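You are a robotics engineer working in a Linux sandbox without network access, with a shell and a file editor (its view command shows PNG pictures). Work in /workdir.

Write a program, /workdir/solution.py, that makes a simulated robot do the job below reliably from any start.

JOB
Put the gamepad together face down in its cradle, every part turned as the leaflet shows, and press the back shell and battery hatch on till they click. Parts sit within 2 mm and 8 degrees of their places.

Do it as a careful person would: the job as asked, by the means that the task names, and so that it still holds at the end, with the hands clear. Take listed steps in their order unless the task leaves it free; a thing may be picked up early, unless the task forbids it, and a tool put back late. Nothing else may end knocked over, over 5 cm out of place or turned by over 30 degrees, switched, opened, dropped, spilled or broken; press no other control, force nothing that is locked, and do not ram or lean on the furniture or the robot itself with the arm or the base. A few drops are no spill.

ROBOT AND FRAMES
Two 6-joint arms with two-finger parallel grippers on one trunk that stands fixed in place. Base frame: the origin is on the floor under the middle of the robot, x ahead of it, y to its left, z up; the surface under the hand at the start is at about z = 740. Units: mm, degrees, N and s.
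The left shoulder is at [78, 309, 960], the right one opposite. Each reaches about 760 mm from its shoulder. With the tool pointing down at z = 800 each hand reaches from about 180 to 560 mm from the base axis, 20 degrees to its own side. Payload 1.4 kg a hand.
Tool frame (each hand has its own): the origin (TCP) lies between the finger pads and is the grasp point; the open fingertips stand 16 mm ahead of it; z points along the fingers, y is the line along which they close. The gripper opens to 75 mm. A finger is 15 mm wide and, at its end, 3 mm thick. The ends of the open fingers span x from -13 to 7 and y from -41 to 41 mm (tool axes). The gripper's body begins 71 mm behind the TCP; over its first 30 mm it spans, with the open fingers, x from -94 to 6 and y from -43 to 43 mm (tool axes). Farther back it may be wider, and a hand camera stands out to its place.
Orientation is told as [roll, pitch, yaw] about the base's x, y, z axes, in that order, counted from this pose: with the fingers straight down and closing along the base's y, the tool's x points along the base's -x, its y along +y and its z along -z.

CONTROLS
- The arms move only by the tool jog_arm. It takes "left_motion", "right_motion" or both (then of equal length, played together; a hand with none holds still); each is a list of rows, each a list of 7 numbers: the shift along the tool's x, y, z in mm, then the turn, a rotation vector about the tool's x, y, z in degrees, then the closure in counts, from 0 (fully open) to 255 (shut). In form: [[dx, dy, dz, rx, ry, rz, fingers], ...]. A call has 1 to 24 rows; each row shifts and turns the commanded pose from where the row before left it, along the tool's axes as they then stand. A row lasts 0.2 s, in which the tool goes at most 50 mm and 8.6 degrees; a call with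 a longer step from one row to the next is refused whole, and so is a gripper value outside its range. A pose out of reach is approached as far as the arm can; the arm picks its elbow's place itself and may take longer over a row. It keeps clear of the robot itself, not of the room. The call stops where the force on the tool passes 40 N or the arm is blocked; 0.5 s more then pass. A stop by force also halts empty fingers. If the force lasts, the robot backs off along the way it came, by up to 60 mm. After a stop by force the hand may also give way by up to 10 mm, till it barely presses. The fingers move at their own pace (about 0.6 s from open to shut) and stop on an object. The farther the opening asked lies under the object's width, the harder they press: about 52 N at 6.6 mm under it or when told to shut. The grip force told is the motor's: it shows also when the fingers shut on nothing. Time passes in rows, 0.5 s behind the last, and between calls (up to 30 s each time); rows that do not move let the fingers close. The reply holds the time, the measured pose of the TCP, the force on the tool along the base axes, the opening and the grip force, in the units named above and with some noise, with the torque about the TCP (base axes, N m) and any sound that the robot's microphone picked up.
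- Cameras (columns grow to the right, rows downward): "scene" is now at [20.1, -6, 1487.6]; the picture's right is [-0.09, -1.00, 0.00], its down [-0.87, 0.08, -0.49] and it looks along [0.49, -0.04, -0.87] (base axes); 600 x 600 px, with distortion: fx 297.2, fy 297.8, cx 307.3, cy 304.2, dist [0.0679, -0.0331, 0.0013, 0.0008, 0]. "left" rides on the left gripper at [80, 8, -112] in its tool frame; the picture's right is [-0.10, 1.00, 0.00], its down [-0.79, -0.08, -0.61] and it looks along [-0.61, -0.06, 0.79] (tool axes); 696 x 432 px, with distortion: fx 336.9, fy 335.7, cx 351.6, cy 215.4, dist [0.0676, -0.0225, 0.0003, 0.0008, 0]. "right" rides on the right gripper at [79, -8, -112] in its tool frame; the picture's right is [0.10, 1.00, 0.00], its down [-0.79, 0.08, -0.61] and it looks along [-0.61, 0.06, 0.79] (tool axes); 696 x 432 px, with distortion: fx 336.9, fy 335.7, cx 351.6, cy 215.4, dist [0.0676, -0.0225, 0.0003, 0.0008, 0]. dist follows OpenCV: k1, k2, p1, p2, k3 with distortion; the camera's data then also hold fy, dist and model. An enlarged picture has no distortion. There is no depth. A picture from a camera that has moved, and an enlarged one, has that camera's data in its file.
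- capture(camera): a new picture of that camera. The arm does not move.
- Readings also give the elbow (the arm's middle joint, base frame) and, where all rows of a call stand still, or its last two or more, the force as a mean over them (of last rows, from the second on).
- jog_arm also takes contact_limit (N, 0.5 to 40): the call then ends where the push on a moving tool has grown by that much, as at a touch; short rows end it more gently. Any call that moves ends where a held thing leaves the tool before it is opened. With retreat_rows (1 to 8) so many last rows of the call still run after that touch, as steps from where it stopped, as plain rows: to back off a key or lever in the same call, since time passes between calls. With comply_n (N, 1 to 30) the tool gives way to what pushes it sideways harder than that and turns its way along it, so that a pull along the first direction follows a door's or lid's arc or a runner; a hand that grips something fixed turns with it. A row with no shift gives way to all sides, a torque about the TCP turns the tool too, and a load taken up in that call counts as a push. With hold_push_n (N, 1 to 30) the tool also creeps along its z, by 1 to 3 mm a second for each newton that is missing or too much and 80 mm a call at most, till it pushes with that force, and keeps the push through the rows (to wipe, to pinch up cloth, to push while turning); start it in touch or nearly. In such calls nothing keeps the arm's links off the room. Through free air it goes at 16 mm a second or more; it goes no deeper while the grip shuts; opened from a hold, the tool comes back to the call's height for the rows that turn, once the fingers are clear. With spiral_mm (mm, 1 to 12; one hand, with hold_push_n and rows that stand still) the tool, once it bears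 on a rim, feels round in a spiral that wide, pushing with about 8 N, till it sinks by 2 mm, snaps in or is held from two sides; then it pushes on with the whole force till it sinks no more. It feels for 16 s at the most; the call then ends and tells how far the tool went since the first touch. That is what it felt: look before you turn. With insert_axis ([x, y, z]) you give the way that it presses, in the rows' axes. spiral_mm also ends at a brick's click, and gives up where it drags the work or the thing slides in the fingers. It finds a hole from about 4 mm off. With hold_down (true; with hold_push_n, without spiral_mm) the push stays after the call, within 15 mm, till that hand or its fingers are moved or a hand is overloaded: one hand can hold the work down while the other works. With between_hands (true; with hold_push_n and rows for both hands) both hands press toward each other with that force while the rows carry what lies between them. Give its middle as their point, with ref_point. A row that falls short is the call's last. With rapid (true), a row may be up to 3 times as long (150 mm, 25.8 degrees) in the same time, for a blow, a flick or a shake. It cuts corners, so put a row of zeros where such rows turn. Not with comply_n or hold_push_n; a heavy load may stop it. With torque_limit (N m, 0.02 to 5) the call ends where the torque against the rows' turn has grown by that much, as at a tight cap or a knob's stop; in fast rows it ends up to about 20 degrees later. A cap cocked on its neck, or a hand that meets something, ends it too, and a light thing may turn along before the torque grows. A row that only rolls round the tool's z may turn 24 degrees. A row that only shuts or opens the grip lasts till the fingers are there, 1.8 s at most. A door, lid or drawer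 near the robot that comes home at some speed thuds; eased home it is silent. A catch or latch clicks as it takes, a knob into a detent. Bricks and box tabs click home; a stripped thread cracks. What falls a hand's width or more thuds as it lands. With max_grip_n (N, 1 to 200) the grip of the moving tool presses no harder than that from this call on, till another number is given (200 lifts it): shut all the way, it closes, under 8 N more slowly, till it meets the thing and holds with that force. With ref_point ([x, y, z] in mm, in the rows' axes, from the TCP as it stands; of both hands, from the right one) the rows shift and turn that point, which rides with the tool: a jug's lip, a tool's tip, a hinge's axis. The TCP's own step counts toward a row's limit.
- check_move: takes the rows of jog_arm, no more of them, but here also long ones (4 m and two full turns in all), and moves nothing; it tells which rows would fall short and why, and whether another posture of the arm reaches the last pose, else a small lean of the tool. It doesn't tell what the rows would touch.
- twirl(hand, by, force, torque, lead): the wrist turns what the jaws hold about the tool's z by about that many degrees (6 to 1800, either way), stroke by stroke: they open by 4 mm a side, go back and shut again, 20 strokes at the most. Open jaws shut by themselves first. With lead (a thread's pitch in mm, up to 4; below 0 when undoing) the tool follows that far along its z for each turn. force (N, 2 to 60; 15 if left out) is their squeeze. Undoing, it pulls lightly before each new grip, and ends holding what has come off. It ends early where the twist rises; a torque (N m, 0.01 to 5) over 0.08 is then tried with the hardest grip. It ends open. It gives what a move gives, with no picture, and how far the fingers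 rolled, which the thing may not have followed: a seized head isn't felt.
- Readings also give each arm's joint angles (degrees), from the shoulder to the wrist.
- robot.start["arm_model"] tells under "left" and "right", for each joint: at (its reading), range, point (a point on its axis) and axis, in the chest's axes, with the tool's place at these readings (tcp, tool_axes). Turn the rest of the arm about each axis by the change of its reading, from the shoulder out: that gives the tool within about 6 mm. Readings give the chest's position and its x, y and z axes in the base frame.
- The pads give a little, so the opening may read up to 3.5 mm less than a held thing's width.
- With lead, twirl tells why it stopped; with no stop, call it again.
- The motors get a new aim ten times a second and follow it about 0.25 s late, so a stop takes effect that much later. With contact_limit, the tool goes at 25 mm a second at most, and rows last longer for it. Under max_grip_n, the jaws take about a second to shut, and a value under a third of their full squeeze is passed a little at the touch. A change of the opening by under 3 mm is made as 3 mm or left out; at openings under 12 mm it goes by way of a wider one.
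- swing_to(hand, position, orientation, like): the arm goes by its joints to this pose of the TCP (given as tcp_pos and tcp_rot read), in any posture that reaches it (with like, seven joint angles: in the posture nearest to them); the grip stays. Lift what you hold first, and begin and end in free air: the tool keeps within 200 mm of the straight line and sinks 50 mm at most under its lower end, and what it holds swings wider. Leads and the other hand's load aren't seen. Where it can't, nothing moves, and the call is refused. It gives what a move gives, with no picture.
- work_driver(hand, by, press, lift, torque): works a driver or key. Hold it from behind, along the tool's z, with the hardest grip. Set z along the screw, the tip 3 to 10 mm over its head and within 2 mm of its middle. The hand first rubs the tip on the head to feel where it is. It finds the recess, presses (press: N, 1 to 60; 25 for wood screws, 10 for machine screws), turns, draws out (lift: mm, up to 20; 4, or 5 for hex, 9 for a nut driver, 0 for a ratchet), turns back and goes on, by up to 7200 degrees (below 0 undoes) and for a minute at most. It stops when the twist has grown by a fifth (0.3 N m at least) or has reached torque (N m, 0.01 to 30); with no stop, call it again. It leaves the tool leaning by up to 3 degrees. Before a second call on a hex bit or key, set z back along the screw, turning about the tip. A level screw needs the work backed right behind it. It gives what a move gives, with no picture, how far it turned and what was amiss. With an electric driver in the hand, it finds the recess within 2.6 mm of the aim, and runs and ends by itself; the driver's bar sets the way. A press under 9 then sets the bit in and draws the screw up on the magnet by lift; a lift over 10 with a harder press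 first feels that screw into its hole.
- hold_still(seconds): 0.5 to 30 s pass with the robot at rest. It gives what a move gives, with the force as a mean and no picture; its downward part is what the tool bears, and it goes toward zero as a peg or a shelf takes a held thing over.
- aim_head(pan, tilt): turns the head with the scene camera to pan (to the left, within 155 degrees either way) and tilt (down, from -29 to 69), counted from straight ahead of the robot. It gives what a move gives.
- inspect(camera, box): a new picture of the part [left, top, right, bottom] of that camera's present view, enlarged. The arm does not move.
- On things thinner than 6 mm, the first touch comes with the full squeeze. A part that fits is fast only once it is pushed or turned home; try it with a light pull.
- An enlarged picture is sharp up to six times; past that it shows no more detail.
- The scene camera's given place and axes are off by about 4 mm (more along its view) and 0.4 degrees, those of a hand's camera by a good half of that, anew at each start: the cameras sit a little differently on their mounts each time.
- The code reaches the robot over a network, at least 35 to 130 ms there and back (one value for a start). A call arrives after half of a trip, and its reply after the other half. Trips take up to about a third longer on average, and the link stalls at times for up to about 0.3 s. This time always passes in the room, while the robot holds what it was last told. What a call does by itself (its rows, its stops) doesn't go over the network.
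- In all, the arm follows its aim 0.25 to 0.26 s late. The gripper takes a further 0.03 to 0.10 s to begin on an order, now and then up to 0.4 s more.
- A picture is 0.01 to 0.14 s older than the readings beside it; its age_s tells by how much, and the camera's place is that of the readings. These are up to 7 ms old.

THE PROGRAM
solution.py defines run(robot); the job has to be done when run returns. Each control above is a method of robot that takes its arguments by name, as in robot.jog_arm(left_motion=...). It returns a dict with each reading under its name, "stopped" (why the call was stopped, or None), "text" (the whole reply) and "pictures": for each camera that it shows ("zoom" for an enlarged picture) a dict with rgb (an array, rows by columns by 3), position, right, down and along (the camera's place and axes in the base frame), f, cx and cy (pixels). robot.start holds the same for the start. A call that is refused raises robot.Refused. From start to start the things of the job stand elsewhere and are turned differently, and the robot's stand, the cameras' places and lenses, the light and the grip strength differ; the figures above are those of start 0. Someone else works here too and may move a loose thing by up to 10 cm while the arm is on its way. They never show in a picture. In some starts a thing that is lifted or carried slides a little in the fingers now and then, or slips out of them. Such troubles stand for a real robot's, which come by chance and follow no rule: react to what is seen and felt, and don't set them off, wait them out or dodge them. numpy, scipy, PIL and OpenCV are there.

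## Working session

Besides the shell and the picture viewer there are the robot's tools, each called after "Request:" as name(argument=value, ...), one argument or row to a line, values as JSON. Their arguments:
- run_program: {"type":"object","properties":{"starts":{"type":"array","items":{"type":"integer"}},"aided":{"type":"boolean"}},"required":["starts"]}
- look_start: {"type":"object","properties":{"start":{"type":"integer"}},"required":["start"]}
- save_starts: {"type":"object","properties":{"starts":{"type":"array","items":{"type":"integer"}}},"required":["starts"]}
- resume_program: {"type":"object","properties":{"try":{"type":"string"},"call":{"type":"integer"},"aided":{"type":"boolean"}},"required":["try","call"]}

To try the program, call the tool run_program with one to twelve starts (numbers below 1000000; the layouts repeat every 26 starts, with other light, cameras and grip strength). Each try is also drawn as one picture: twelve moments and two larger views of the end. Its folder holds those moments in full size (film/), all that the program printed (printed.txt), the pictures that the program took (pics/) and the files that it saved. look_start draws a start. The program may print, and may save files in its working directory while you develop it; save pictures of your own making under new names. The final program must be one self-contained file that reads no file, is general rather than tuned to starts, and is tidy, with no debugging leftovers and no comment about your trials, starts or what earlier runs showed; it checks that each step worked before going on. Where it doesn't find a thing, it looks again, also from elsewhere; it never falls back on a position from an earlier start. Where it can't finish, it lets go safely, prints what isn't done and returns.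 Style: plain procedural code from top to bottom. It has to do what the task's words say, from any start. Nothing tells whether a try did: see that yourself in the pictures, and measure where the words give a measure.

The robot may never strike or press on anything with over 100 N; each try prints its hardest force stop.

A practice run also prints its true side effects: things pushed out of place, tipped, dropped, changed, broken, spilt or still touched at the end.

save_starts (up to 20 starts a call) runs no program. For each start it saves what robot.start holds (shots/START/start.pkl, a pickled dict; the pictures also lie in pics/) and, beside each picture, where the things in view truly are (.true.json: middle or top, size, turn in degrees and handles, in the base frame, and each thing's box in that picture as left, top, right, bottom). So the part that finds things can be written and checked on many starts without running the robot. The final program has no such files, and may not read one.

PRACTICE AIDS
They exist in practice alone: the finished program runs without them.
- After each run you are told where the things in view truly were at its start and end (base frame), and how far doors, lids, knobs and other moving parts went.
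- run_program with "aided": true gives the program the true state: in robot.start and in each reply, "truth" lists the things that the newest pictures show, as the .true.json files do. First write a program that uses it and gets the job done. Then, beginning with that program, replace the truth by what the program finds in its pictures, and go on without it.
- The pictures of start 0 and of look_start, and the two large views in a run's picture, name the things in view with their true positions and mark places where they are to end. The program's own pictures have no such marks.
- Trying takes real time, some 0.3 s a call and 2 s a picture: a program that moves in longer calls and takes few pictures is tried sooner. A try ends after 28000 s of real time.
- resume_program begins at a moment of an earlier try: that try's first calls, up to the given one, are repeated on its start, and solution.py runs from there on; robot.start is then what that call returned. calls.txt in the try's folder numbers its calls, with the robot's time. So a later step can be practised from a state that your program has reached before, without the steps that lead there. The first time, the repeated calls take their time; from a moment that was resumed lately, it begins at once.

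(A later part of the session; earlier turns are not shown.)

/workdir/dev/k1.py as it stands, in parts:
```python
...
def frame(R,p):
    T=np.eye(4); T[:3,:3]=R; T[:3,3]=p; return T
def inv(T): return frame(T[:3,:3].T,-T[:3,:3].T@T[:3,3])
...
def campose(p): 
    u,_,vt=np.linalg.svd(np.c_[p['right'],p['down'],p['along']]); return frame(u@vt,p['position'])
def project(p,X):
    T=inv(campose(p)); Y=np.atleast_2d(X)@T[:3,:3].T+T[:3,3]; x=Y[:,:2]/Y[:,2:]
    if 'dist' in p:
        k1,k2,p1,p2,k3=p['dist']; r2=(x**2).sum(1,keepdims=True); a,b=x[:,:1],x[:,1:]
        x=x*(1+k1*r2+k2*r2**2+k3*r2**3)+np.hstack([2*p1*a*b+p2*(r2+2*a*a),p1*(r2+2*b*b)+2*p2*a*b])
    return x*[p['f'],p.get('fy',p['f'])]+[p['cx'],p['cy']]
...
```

```bash
cd /workdir/dev; python3 -c "
from k1 import *
s,L,P=pickle.load(open('../runs/006_start0/log.pkl','rb'))
print(' '.join(f'{i}:{p[\"tag\"]}/{p[\"cam\"][0]}/{p[\"f\"]:.0f}' for i,p in enumerate(P)))
"; ls ../runs/006_start0/pics | head -12; tail -3 ../runs/006_start0/calls.txt; cat ../runs/006_start0/printed.txt
```

```text
0:shell/r/337 1:shell/r/618 2:shell/r/1190 3:shell/r/1202 4:shell/r/337 5:shell/r/618 6:shell/r/1190 7:shell/r/1195 8:shell/r/337 9:shell/r/619 10:shell/r/1200 11:shell/r/1190 12:shell/r/337 13:shell/r/619 14:shell/r/1200 15:shell/r/1195 16:shell/r/337 17:shell/r/618 18:shell/r/1185 19:shell/r/1190 20:shell/r/337 21:shell/r/618 22:shell/r/1193 23:shell/r/1199 24:pcb/r/337 25:pcb/r/752 26:motor/r/337 27:motor/r/2034 28:motor/r/2053 29:motor/r/1355 30:motor/r/337 31:motor/r/2052 32:motor/r/2031 33:motor/r/1358 34:hatch/r/337 35:hatch/r/1020 36:back/r/337 37:back/r/550 38:back/r/1356 39:shell/l/337 40:shell/l/618 41:shell/l/1199 42:shell/l/1189 43:shell/l/337 44:shell/l/618 45:shell/l/1191 46:shell/l/1197 47:shell/l/337 48:shell/l/619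 49:shell/l/1190 50:shell/l/1183 51:shell/l/337 52:shell/l/618 53:shell/l/1196 54:shell/l/1189 55:dpad/l/337 56:dpad/l/1700 57:dpad/l/2024 58:dpad/l/1352 59:menu/l/337 60:menu/l/2027 61:shoulder/l/337 62:shoulder/l/2038 63:shoulder/l/1357 64:shoulder/l/1358 65:grip/l/337 66:grip/l/1693 67:own/r/337 68:own/r/1354 69:grip/s/297 70:grip/s/1194 71:grip/l/337 72:grip/l/1693 73:own/r/337 74:own/r/1354 75:grip/s/297 76:grip/s/1194 77:grip/l/337 78:grip/l/1692 79:own/r/337 80:own/r/1354 81:grip/s/297 82:grip/s/1194 83:grip/l/337 84:grip/l/1681 85:own/r/337 86:own/r/1354 87:grip/s/297 88:grip/s/1194
000_left.json
000_left.png
000_right.json
000_right.png
000_scene.json
000_scene.png
003_right.json
003_right.png
004_zoom.json
004_zoom.png
005_zoom.json
005_zoom.png
118 102.2 s capture
119 102.3 s inspect
120 106.3 s jog_arm
views 96.67679572105408
grip 136.8356442451477
```

```bash
cd /workdir/dev; cat > mont.py <<'EOF'
import pickle,sys,cv2,numpy as np
def mont(ims,cols,out='/workdir/pics/m.png',sc=1,labels=None):
    H=max(i.shape[0] for i in ims);W=max(i.shape[1] for i in ims); t=[]
    for k,i in enumerate(ims):
        if i.ndim==2: i=np.dstack([i]*3)
        a=np.zeros((H,W,3),np.uint8); a[:i.shape[0],:i.shape[1]]=i
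        if sc!=1: a=cv2.resize(a,None,fx=sc,fy=sc,interpolation=cv2.INTER_AREA if sc<1 else cv2.INTER_CUBIC)
        if labels is not None: cv2.putText(a,str(labels[k]),(4,16),0,0.55,(255,255,0),1,cv2.LINE_AA)
        t.append(a)
    while len(t)%cols: t.append(t[0]*0)
    cv2.imwrite(out,np.vstack([np.hstack(t[i:i+cols]) for i in range(0,len(t),cols)])[...,::-1])
def gam(im,g=0.65): return (255*(im/255.)**g).astype(np.uint8)
if __name__=='__main__':
    s,L,P=pickle.load(open(f'/workdir/runs/{sys.argv[1]}/log.pkl','rb'))
    ids=[int(a) for a in sys.argv[2].split(',')]
    g=float(sys.argv[5]) if len(sys.argv)>5 else 1
    mont([gam(P[i]['rgb'],g) for i in ids],int(sys.argv[3]),'/workdir/pics/'+(sys.argv[6] if len(sys.argv)>6 else 'm')+'.png',sc=float(sys.argv[4]) if len(sys.argv)>4 else 1,labels=ids)
EOF
python3 mont.py 006_start0 0,1,2,3,6,7 2 1 1 ma; python3 mont.py 006_start0 66,72,78,84,73,74,70,82 2 0.8 0.6 mb
```

```text
(no output)
```

View /workdir/pics/ma.png

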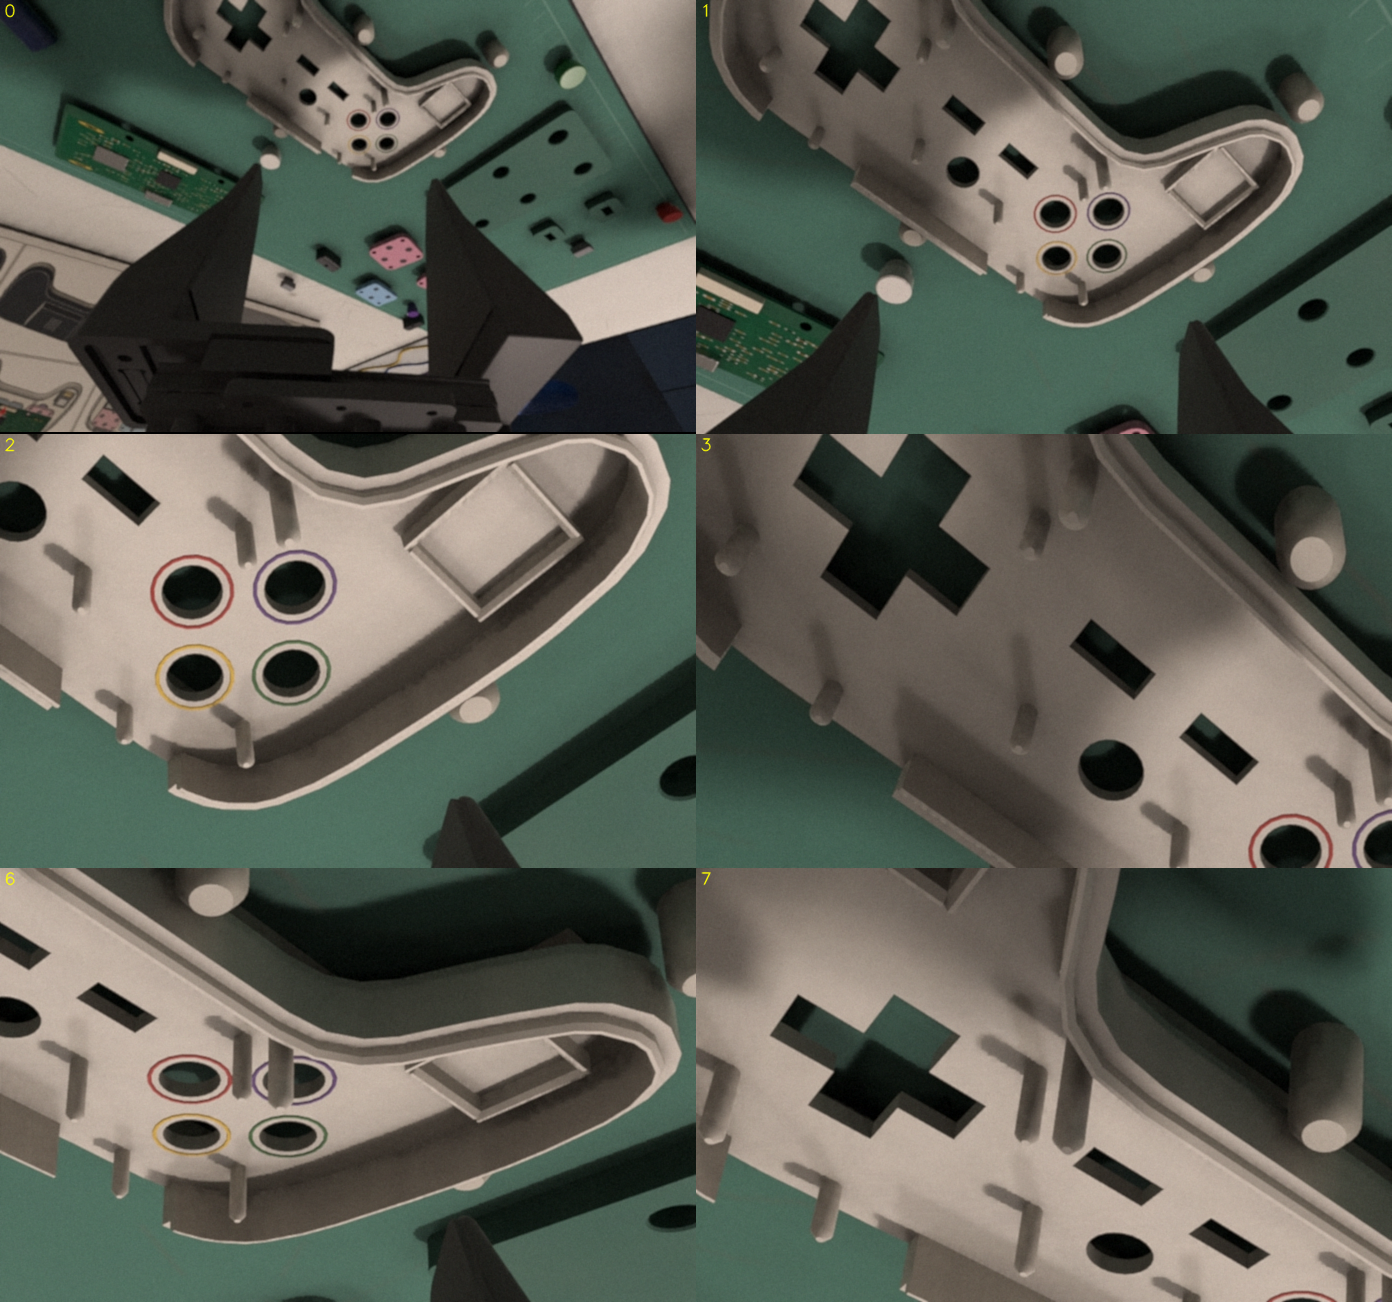

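View /workdir/pics/mb.png

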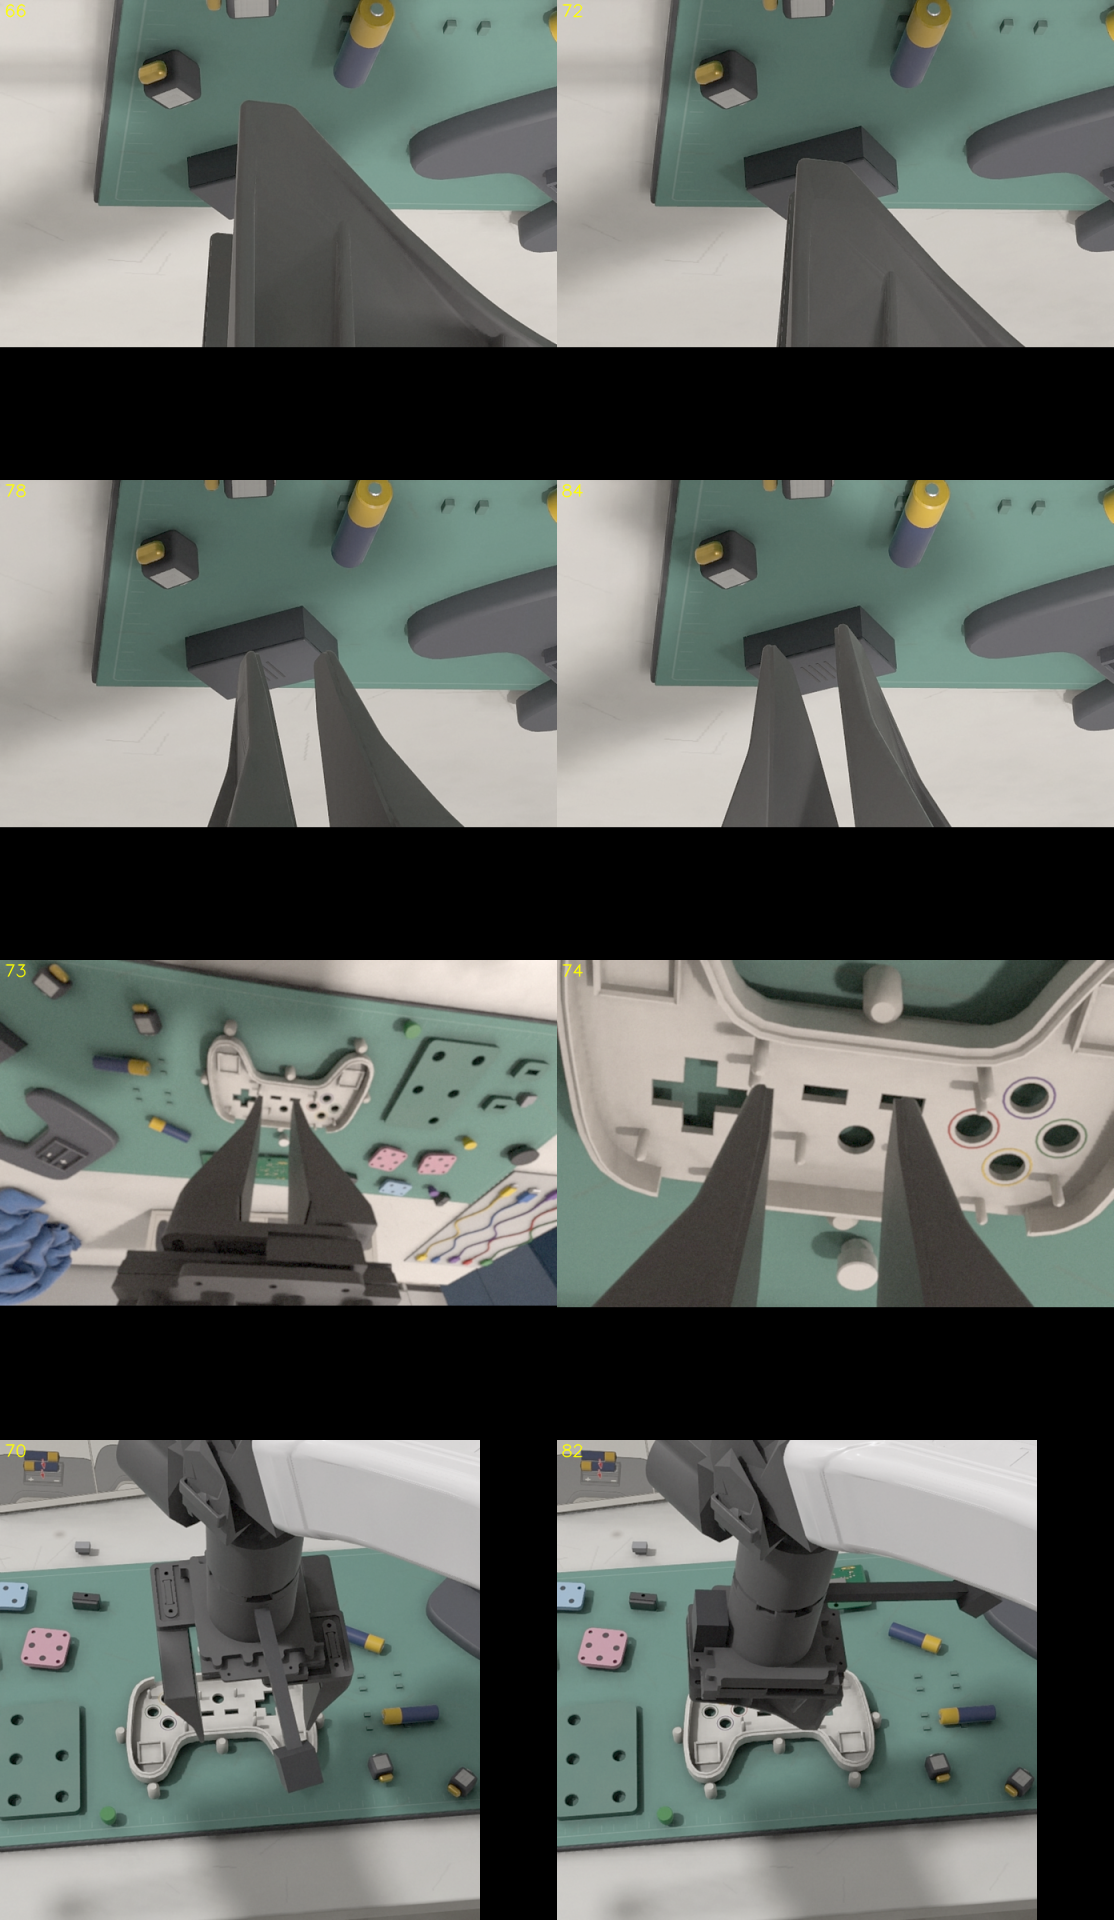

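```bash
cd /workdir/dev; python3 mont.py 006_start0 27,28,31,32,33,35,37,38,25,56 2 0.9 0.7 ma; python3 mont.py 006_start0 57,58,60,62,63,64 2 0.9 0.7 mb
```

```text
(no output)
```

View /workdir/pics/ma.png

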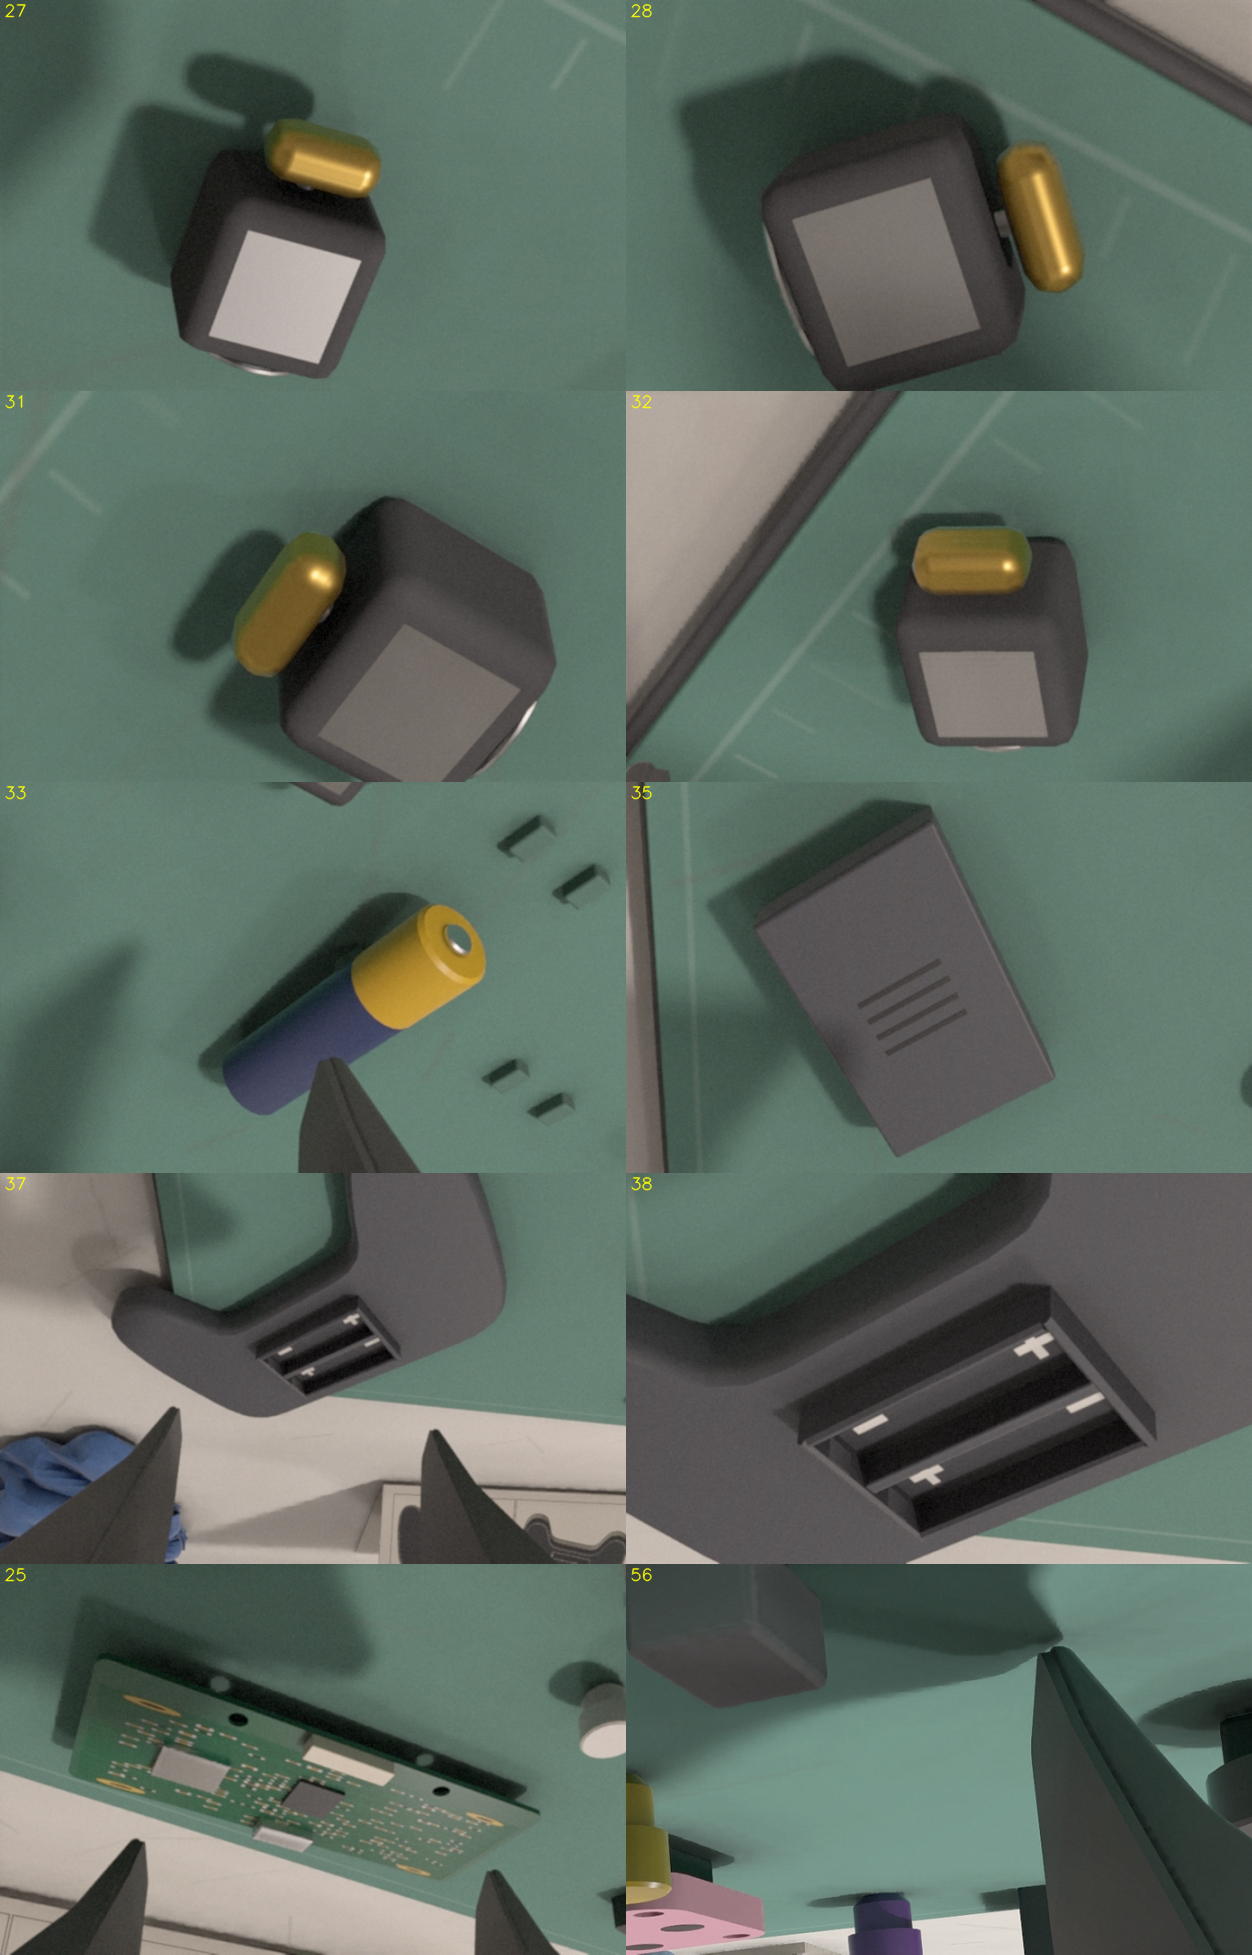

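View /workdir/pics/mb.png

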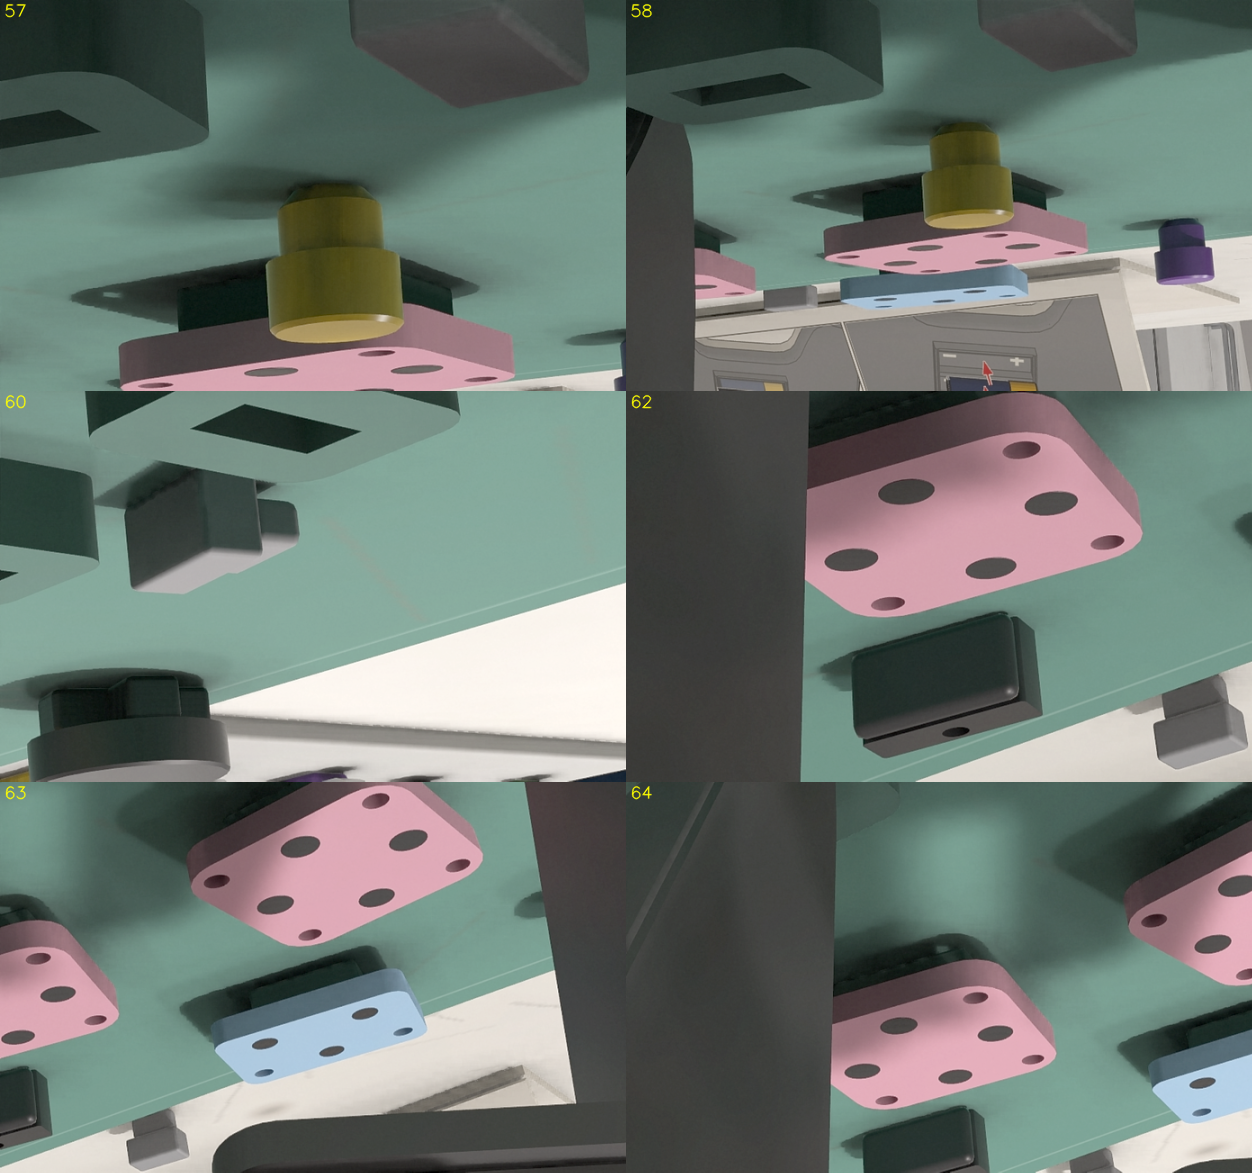

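```bash
cd /workdir/dev; cat > util.py <<'EOF'
from k1 import *
from mont import mont,gam
import json,glob
np.set_printoptions(precision=2,suppress=True,linewidth=200)
def loadpic(path):
    p=json.load(open(path.replace('.png','.json'))); p['rgb']=cv2.imread(path)[...,::-1].copy()
    for k in ('position','right','down','along'): p[k]=np.array(p[k],float)
    return p
def setpose(p,T): p['right'],p['down'],p['along'],p['position']=T[:3,0].copy(),T[:3,1].copy(),T[:3,2].copy(),T[:3,3].copy()
def rectify(p,c,half,z,res,grid=10,T=np.eye(4)):
    xs=c[0]+half[0]-np.arange(int(2*half[0]/res))*res; ys=c[1]+half[1]-np.arange(int(2*half[1]/res))*res
    X,Y=np.meshgrid(xs,ys,indexing='ij'); W=np.c_[X.ravel(),Y.ravel(),np.full(X.size,z)]@T[:3,:3].T+T[:3,3]
    uv=project(p,W).reshape(*X.shape,2).astype(np.float32)
    im=cv2.remap(p['rgb'],uv[...,0],uv[...,1],cv2.INTER_CUBIC)
    if grid:
        o=im.copy()
        for x in np.arange(np.ceil(xs[-1]/grid),np.floor(xs[0]/grid)+1)*grid:
            r=int(round((xs[0]-x)/res)); cv2.line(o,(0,r),(im.shape[1],r),(255,255,0),1); cv2.putText(im,f'{x:.0f}',(0,r),0,0.4,(255,255,0),1);cv2.putText(o,f'{x:.0f}',(0,r),0,0.4,(255,255,0),1)
        for y in np.arange(np.ceil(ys[-1]/grid),np.floor(ys[0]/grid)+1)*grid:
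            k=int(round((ys[0]-y)/res)); cv2.line(o,(k,0),(k,im.shape[0]),(255,255,0),1); cv2.putText(im,f'{y:.0f}',(k,12),0,0.4,(255,255,0),1);cv2.putText(o,f'{y:.0f}',(k,12),0,0.4,(255,255,0),1)
        im=cv2.addWeighted(im,0.75,o,0.25,0)
    return im
def ray(p,uv):
    uv=np.atleast_2d(uv).astype(float)
    if 'dist' in p: x=cv2.undistortPoints(uv[:,None],np.array([[p['f'],0,p['cx']],[0,p['fy'],p['cy']],[0,0,1]]),np.array(p['dist'],float))[:,0]
    else: x=(uv-[p['cx'],p['cy']])/p['f']
    return np.c_[x,np.ones(len(x))]@campose(p)[:3,:3].T
def onplane(p,uv,z):
    d=ray(p,uv); return p['position']+d*((z-p['position'][2])/d[:,2:])
EOF
cat > t.py <<'EOF'
from util import *
p=loadpic('../runs/003_start0/pics/010_zoom.png')
print(onplane(p,[[270,247],[150,247],[118,278],[186,273],[154,305]],760))
c=onplane(p,[270,247],760)[0]
mont([rectify(p,[-20,0],[65,95],0,0.14,T=frame(np.eye(3),c))],1)
p=loadpic('../runs/003_start0/pics/008_zoom.png')
print(onplane(p,[[226,228],[328,221],[274,150]],762))
EOF
python3 t.py
```

```text
[[480.5  -30.2  760.  ]
 [484.73  15.82 760.  ]
 [471.87  28.77 760.  ]
 [471.73   2.76 760.  ]
 [458.61  15.74 760.  ]]
[[550.82 194.12 762.  ]
 [550.29 124.62 762.  ]
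 [615.61 163.21 762.  ]]
```

View /workdir/pics/m.png

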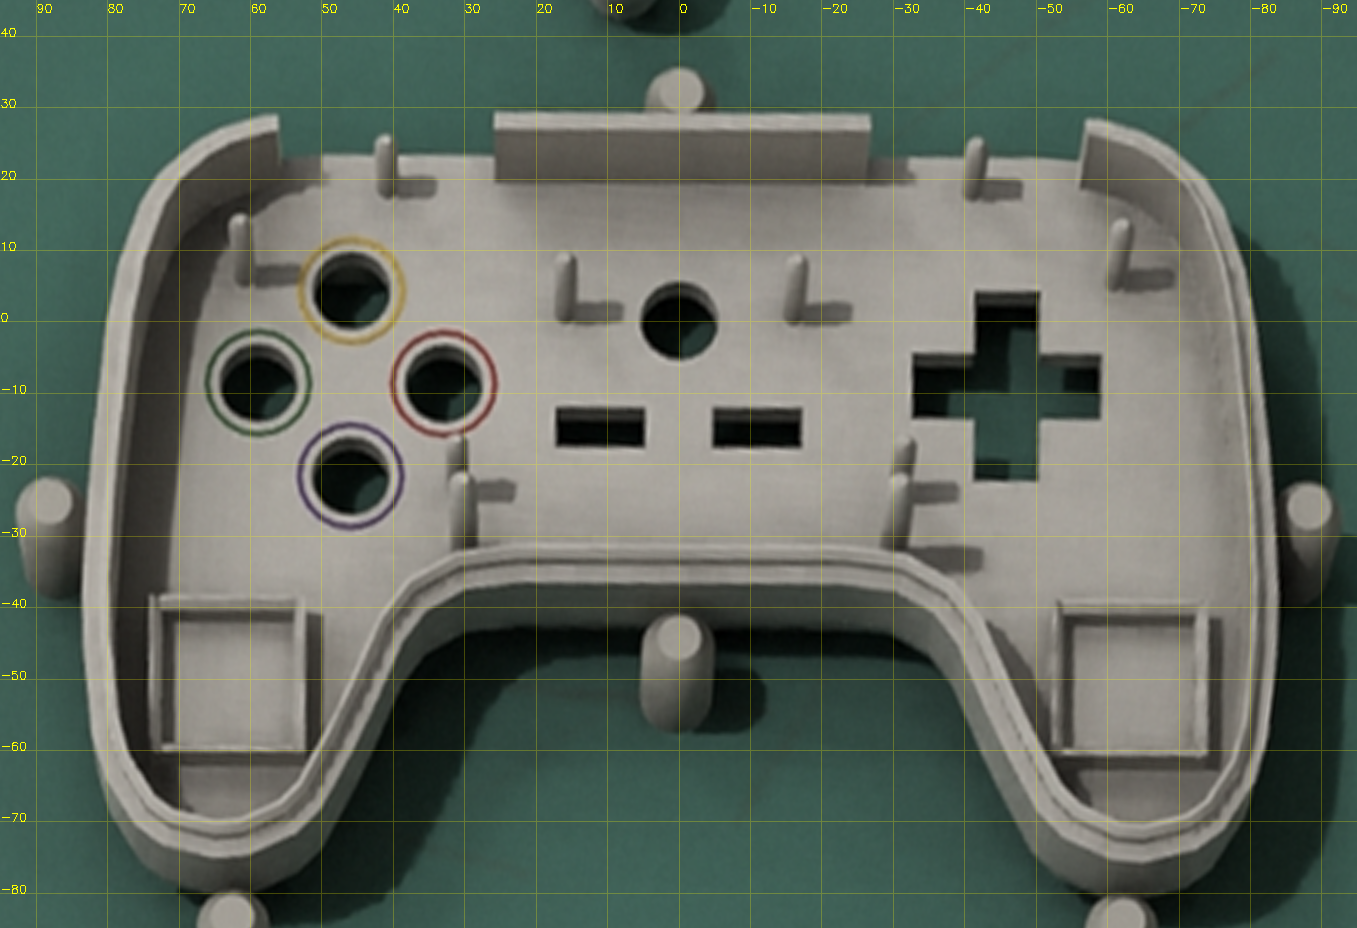

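```bash
cd /workdir/dev; cat > vis.py <<'EOF'
from util import *
from scipy.spatial import ConvexHull
def xf(T,P): return np.asarray(P,float)@T[:3,:3].T+T[:3,3]
def lift(poly,z): return np.c_[poly,np.full(len(poly),float(z))]
def circle(x,y,r,n=32):
    a=np.arange(n)*2*np.pi/n; return np.c_[x+r*np.cos(a),y+r*np.sin(a)]
def rect(x,y,a,b,r=0,n=5):
    t=np.linspace(0,np.pi/2,n if r else 1); out=[]
    for k,(sx,sy) in enumerate(((1,1),(-1,1),(-1,-1),(1,-1))):
        out.append(np.c_[x+sx*(a/2-r)+r*np.cos(t+k*np.pi/2),y+sy*(b/2-r)+r*np.sin(t+k*np.pi/2)])
    return np.vstack(out)
def solid(pts,edges='all',colour=None):
    pts=np.asarray(pts,float); H=ConvexHull(pts); E=[]
    for i,(tri,nb) in enumerate(zip(H.simplices,H.neighbors)):
        for k,j in enumerate(nb):
            n1,n2=H.equations[i,:3],H.equations[j,:3]
            if i<j and n1@n2<0.99999 and edges: E.append(np.r_[pts[tri[k-1]],pts[tri[k-2]],n1,n2,edges=='all' and n1@n2<0.6,0])
    _,k=np.unique(H.equations.round(4),axis=0,return_index=True)
    return dict(pts=pts[H.vertices],planes=H.equations[k],edges=np.reshape(E,(-1,14)),colour=colour)
def prism(poly,z0,z1,edges='all',colour=None): return solid(np.vstack([lift(poly,z0),lift(poly,z1)]),edges,colour)
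def marks(P,normal=(0,0,1),closed=True,sunk=0):
    Q=np.roll(P,-1,0); E=np.c_[P,Q,np.tile(np.r_[normal,normal,1,sunk],(len(P),1))]
    return E if closed else E[:-1]
def model(solids,lines=(),holes=()):
    return dict(solids=solids,edges=np.vstack([s['edges'] for s in solids]+list(lines)),holes=list(holes),
        planes=np.vstack([s['planes'] for s in solids]) if solids else np.zeros((0,4)),first=np.cumsum([0]+[len(s['planes']) for s in solids[:-1]]))
def hidden(M,P,eye,shrink=0.12):
    if not M['solids'] or not len(P): return np.zeros(len(P),bool)
    a=(P@M['planes'][:,:3].T+M['planes'][:,3]+shrink).astype(np.float32); b=(M['planes'][:,:3]@eye+M['planes'][:,3]+shrink).astype(np.float32)
    t=a/(a-b+1e-9)
    t0=np.maximum.reduceat(np.where(a>0,np.where(b>0,2,t),0),M['first'],axis=1)
    t1=np.minimum.reduceat(np.where((a<=0)&(b>0),t,1),M['first'],axis=1)
    return (t0<t1).any(1)
def edge_points(M,T,p,blockers=(),gap=7,grow=0.6,most=500):
    """visible edge samples of M at pose T: points and tangents in M's frame"""
    eye=xf(inv(T),p['position']); E=M['edges']; v=eye-E[:,:3]
    f1=(v*E[:,6:9]).sum(1)>0; f2=(v*E[:,9:12]).sum(1)>0
    E=E[(f1!=f2)|(f1&(E[:,12]>0))]
    a,b=project(p,xf(T,E[:,:3])),project(p,xf(T,E[:,3:6])); H,W=p['rgb'].shape[:2]
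    k=(np.maximum(a,b)>0).all(1)&(np.minimum(a,b)<[W,H]).all(1); E=E[k]; L=np.linalg.norm(a[k]-b[k],axis=1); S=np.cumsum(L)
    if not len(S): return np.zeros((0,3)),np.zeros((0,3))
    gap=max(gap,S[-1]/most/2); s=np.arange(gap/2,S[-1],gap); i=np.searchsorted(S,s); E=E[i]
    D=E[:,3:6]-E[:,:3]; P=E[:,3:6]-D*((S[i]-s)/L[i])[:,None]; D/=np.linalg.norm(D,axis=1)[:,None]
    uv=project(p,xf(T,P)); ok=((uv>3)&(uv<[W-4,H-4])).all(1)
    for j in np.nonzero(E[:,13])[0]:
        top=P[j]+(eye-P[j])*E[j,13]/(eye[2]-P[j,2])
        ok[j]&=any(cv2.pointPolygonTest(h,(top[0],top[1]),True)>0.3 for h in M['holes'])
    P,D=P[ok],D[ok]; ok=~hidden(M,P,eye)
    for B,TB in blockers:
        ok[ok]=~hidden(B,xf(inv(TB)@T,P[ok]),xf(inv(TB),p['position']),-grow)
    return P[ok],D[ok]
def tone(p):
    if 'tone' not in p: p['tone']=cv2.GaussianBlur(np.log(p['rgb'].astype(np.float32)+25),(0,0),0.8)
    return p['tone']
def profiles(p,uv,n,R):
    s=np.arange(-R-1,R+2); t=n[:,::-1]*[1,-1]; v=0
    for k in (-2,0,2):
        g=((uv+k*t)[:,None]+s[None,:,None]*n[:,None]).astype(np.float32)
        v=v+cv2.remap(tone(p),g[...,0],g[...,1],cv2.INTER_LINEAR,borderMode=cv2.BORDER_REPLICATE)
    return np.linalg.norm(v[:,2:]-v[:,:-2],axis=2)/6
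def measure(p,X,Dw,R,floor=0.012):
    uv=project(p,X); t=project(p,X+0.1*Dw)-uv; n=t[:,::-1]*[1,-1]/(np.linalg.norm(t,axis=1)[:,None]+1e-9)
    G=profiles(p,uv,n,R); a,b,c=G[:,:-2],G[:,1:-1],G[:,2:]
    peak=(b>a)&(b>=c)&(b>floor); off=np.arange(-R+1,R)+np.where(peak,0.5*(a-c)/np.minimum(a-2*b+c,-1e-9),0)
    return uv,n,off,np.where(peak,b/(b+0.05),0)
def nudge(T,d,c):
    R=Rot.from_rotvec(d[3:],degrees=True).as_matrix(); return frame(R,c-R@c+d[:3])@T
def gap6(T,T0,c):
    D=T@inv(T0); return np.r_[xf(D,c)-c,Rot.from_matrix(D[:3,:3]).as_rotvec(degrees=True)]
def fit(M,T,views,info,blockers=(),reach=(10,5,2.5),T0=None,gap=7):
    """refine the pose T of M; info: prior's inverse covariance about T0 (shift of the middle, turn in degrees)"""
    T0=T if T0 is None else T0
    for R in reach:
        data=[]
        for p in views:
            P,D=edge_points(M,T,p,blockers,gap)
            if len(P): data.append((p,P,*measure(p,xf(T,P),D@T[:3,:3].T,int(R)+3)))
        if not data: return T0,0,0,info
        for sig in (R/2,R/2.5,R/3.2,R/4):
            sig=max(sig,0.8); c=T0[:3,3]; A=info.copy(); g=-info@gap6(T,T0,c); hit=[];tot=0
            for p,P,uv,n,off,w in data:
                X=xf(T,P); u=project(p,X); now=((u-uv)*n).sum(1)
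                Jx=np.stack([((project(p,X+e*0.01)-u)*n).sum(1)*100 for e in np.eye(3)],1)
                Jm=np.c_[Jx,np.radians(np.cross(X-c,Jx))]
                d=off-now[:,None]; k=w*np.exp(-0.5*(d/sig)**2); i=np.arange(len(P)); j=k.argmax(1); r,k=d[i,j],k[i,j]
                hit.append((w*np.exp(-0.5*(d/1.2)**2)).max(1)); k=k/sig**2*0.5
                A+=Jm.T@(Jm*k[:,None]); g+=Jm.T@(k*r)
            T=nudge(T,np.linalg.solve(A,g),c)
    hit=np.concatenate(hit)
    return T,hit.mean(),len(hit),A
def prior(*s): return np.diag(1/np.array(s,float)**2)
def oriented(p,scale):
    key=('ori',scale)
    if key not in p:
        im=cv2.resize(tone(p),None,fx=1/scale,fy=1/scale,interpolation=cv2.INTER_AREA) if scale>1 else tone(p)
        gx,gy=cv2.Sobel(im,-1,1,0)/8,cv2.Sobel(im,-1,0,1)/8; xx,yy,xy=(gx*gx).sum(2),(gy*gy).sum(2),(gx*gy).sum(2)
        m=np.sqrt(xx+yy)+1e-6; w=m/(m+0.08)/m**2
        p[key]=np.dstack([(xx-yy)*w,2*xy*w])
    return p[key]
def slide(M,T,p,R,blockers=(),scale=2,turns=(0,)):
    """best shift of M across the picture within R px"""
    O=oriented(p,scale); r=int(R/scale)+1; best=(-9,T); O=cv2.copyMakeBorder(O,r+2,r+2,r+2,r+2,cv2.BORDER_CONSTANT)
    for a in turns:
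        v=T[:3,3]-p['position']; Ta=nudge(T,np.r_[0,0,0,v/np.linalg.norm(v)*a],T[:3,3])
        P,D=edge_points(M,Ta,p,blockers,gap=3*scale,most=200)
        if len(P)<5: continue
        X=xf(Ta,P); uv=project(p,X); t=project(p,X+0.1*D@Ta[:3,:3].T)-uv; ang=2*np.arctan2(t[:,0],-t[:,1]); S=0
        for (u,v),cs,sn in zip(np.round((uv+0.5)/scale-0.5).astype(int)+2,np.cos(ang),np.sin(ang)):
            w=O[v:v+2*r+1,u:u+2*r+1]; S=S+w[...,0]*cs+w[...,1]*sn
        S=S/len(P); j,i=np.unravel_index(S.argmax(),S.shape)
        if S[j,i]>best[0]:
            m=uv.mean(0); d0,d1=ray(p,[m,m+(np.array([i,j])-r)*scale]); k=np.cross(d0,d1)/np.linalg.norm(d0)/np.linalg.norm(d1)
            best=(S[j,i],nudge(Ta,np.r_[0,0,0,np.degrees(k)],p['position']))
    return best[1],best[0]
def draw(p,items,im=None,g=0.75,blockers=()):
    im=gam(p['rgb'],g) if im is None else im
    for M,T,*col in items:
        P,D=edge_points(M,T,p,blockers,gap=4,most=1500)
        if len(P):
            for u,v in project(p,xf(T,P)): cv2.circle(im,(int(round(u*16)),int(round(v*16))),8,col[0] if col else (255,0,0),-1,cv2.LINE_AA,4)
    return im
EOF
cat > ba1.py <<'EOF'
from vis import *
from scipy.optimize import least_squares
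s,L,P=pickle.load(open('../runs/006_start0/log.pkl','rb'))
def cross(x,y,a,b): return np.array([(a,b),(b,b),(b,a),(-b,a),(-b,b),(-a,b),(-a,-b),(-b,-b),(-b,-a),(b,-a),(b,-b),(a,-b)])+[x,y]
def plate(hx=9,cy=46,cd=13,r=5.35,mx=-6,my=11,ma=5.6,mb=12.6,da=13.3,db=4.6,th=2,r1=6.7,r2=7.4):
    cs=[(cd,cy),(0,cy+cd),(0,cy-cd),(-cd,cy)]
    holes=[circle(hx,0,r)]+[circle(*c,r) for c in cs]+[rect(mx,my,ma,mb),rect(mx,-my,ma,mb),cross(0,-cy,da,db)]
    return model([],[marks(lift(h,0)) for h in holes]+[marks(lift(h,-th),sunk=th) for h in holes]+[marks(lift(circle(*c,rr),0)) for c in cs for rr in (r1,r2)],[h.astype(np.float32) for h in holes])
if __name__=='__main__':
    M=plate(); T0=frame(np.eye(3),[471,-30,760]); ims=[];out={}
    for i in [0,4,8,12,16,20,39,43,47,51]:
        v=P[i+1:i+4]
        T,sc=slide(M,T0,v[0],90,turns=(-6,-3,0,3,6))
        T,q,n,A=fit(M,T,v[:1],prior(10,10,10,4,4,4))
        T,q,n,A=fit(M,T,v,prior(10,10,10,4,4,4))
        print(i,sc,q,n,gap6(T,T0,T0[:3,3]),np.sqrt(np.diag(np.linalg.inv(A))))
        ims.append(draw(v[0],[(M,T)])); out[i]=T
    mont(ims,3,sc=0.6); pickle.dump(out,open('views6.pkl','wb'))
EOF
time python3 ba1.py
```

```text
0 0.48429856033404145 0.6956430357811176 1152 [ 7.63 10.26  1.8   0.6  -2.55 -1.63] [0.05 0.02 0.09 0.1  0.14 0.05]
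4 0.32029177127507613 0.5746682467864003 1005 [ 7.2  10.21  8.09  1.11 -1.53 -2.62] [0.16 0.09 0.13 0.07 0.09 0.08]
8 0.6330695161294478 0.6943465947393027 1247 [ 7.35  8.87  4.14  0.87 -3.42 -1.25] [0.07 0.05 0.1  0.07 0.12 0.04]
12 0.5343498658483634 0.6641791518142987 1093 [ 8.7   7.75  5.64  1.18 -2.97 -2.03] [0.05 0.02 0.06 0.07 0.1  0.07]
16 0.5325382007267611 0.6750808830110393 1009 [ 6.98  9.63  2.27  0.05 -1.83 -1.94] [0.02 0.16 0.3  0.14 0.14 0.03]
20 0.6158887787057298 0.6995666579796621 1132 [ 4.57 11.44  3.42  0.01 -2.3  -1.35] [0.04 0.03 0.13 0.12 0.17 0.04]
39 0.6478687264959491 0.7369208102891578 1348 [-0.66 -8.52  5.98 -2.41 -1.08  3.  ] [0.05 0.05 0.11 0.07 0.13 0.03]
43 0.5019293387855849 0.6969277072498467 1410 [  1.21 -15.17   5.34  -3.08  -2.2    2.6 ] [0.05 0.03 0.09 0.08 0.09 0.05]
47 0.7054116134852425 0.7379766612060539 1114 [ 1.39 -3.76  7.51 -2.18 -0.54  2.89] [0.02 0.09 0.11 0.06 0.12 0.03]
51 0.6617369400473623 0.7447612068278232 1304 [ 1.51 -6.63  5.3  -1.68 -0.65  2.48] [0.04 0.04 0.11 0.09 0.16 0.03]
real	0m2.141s
user	0m1.917s
sys	0m0.298s
```

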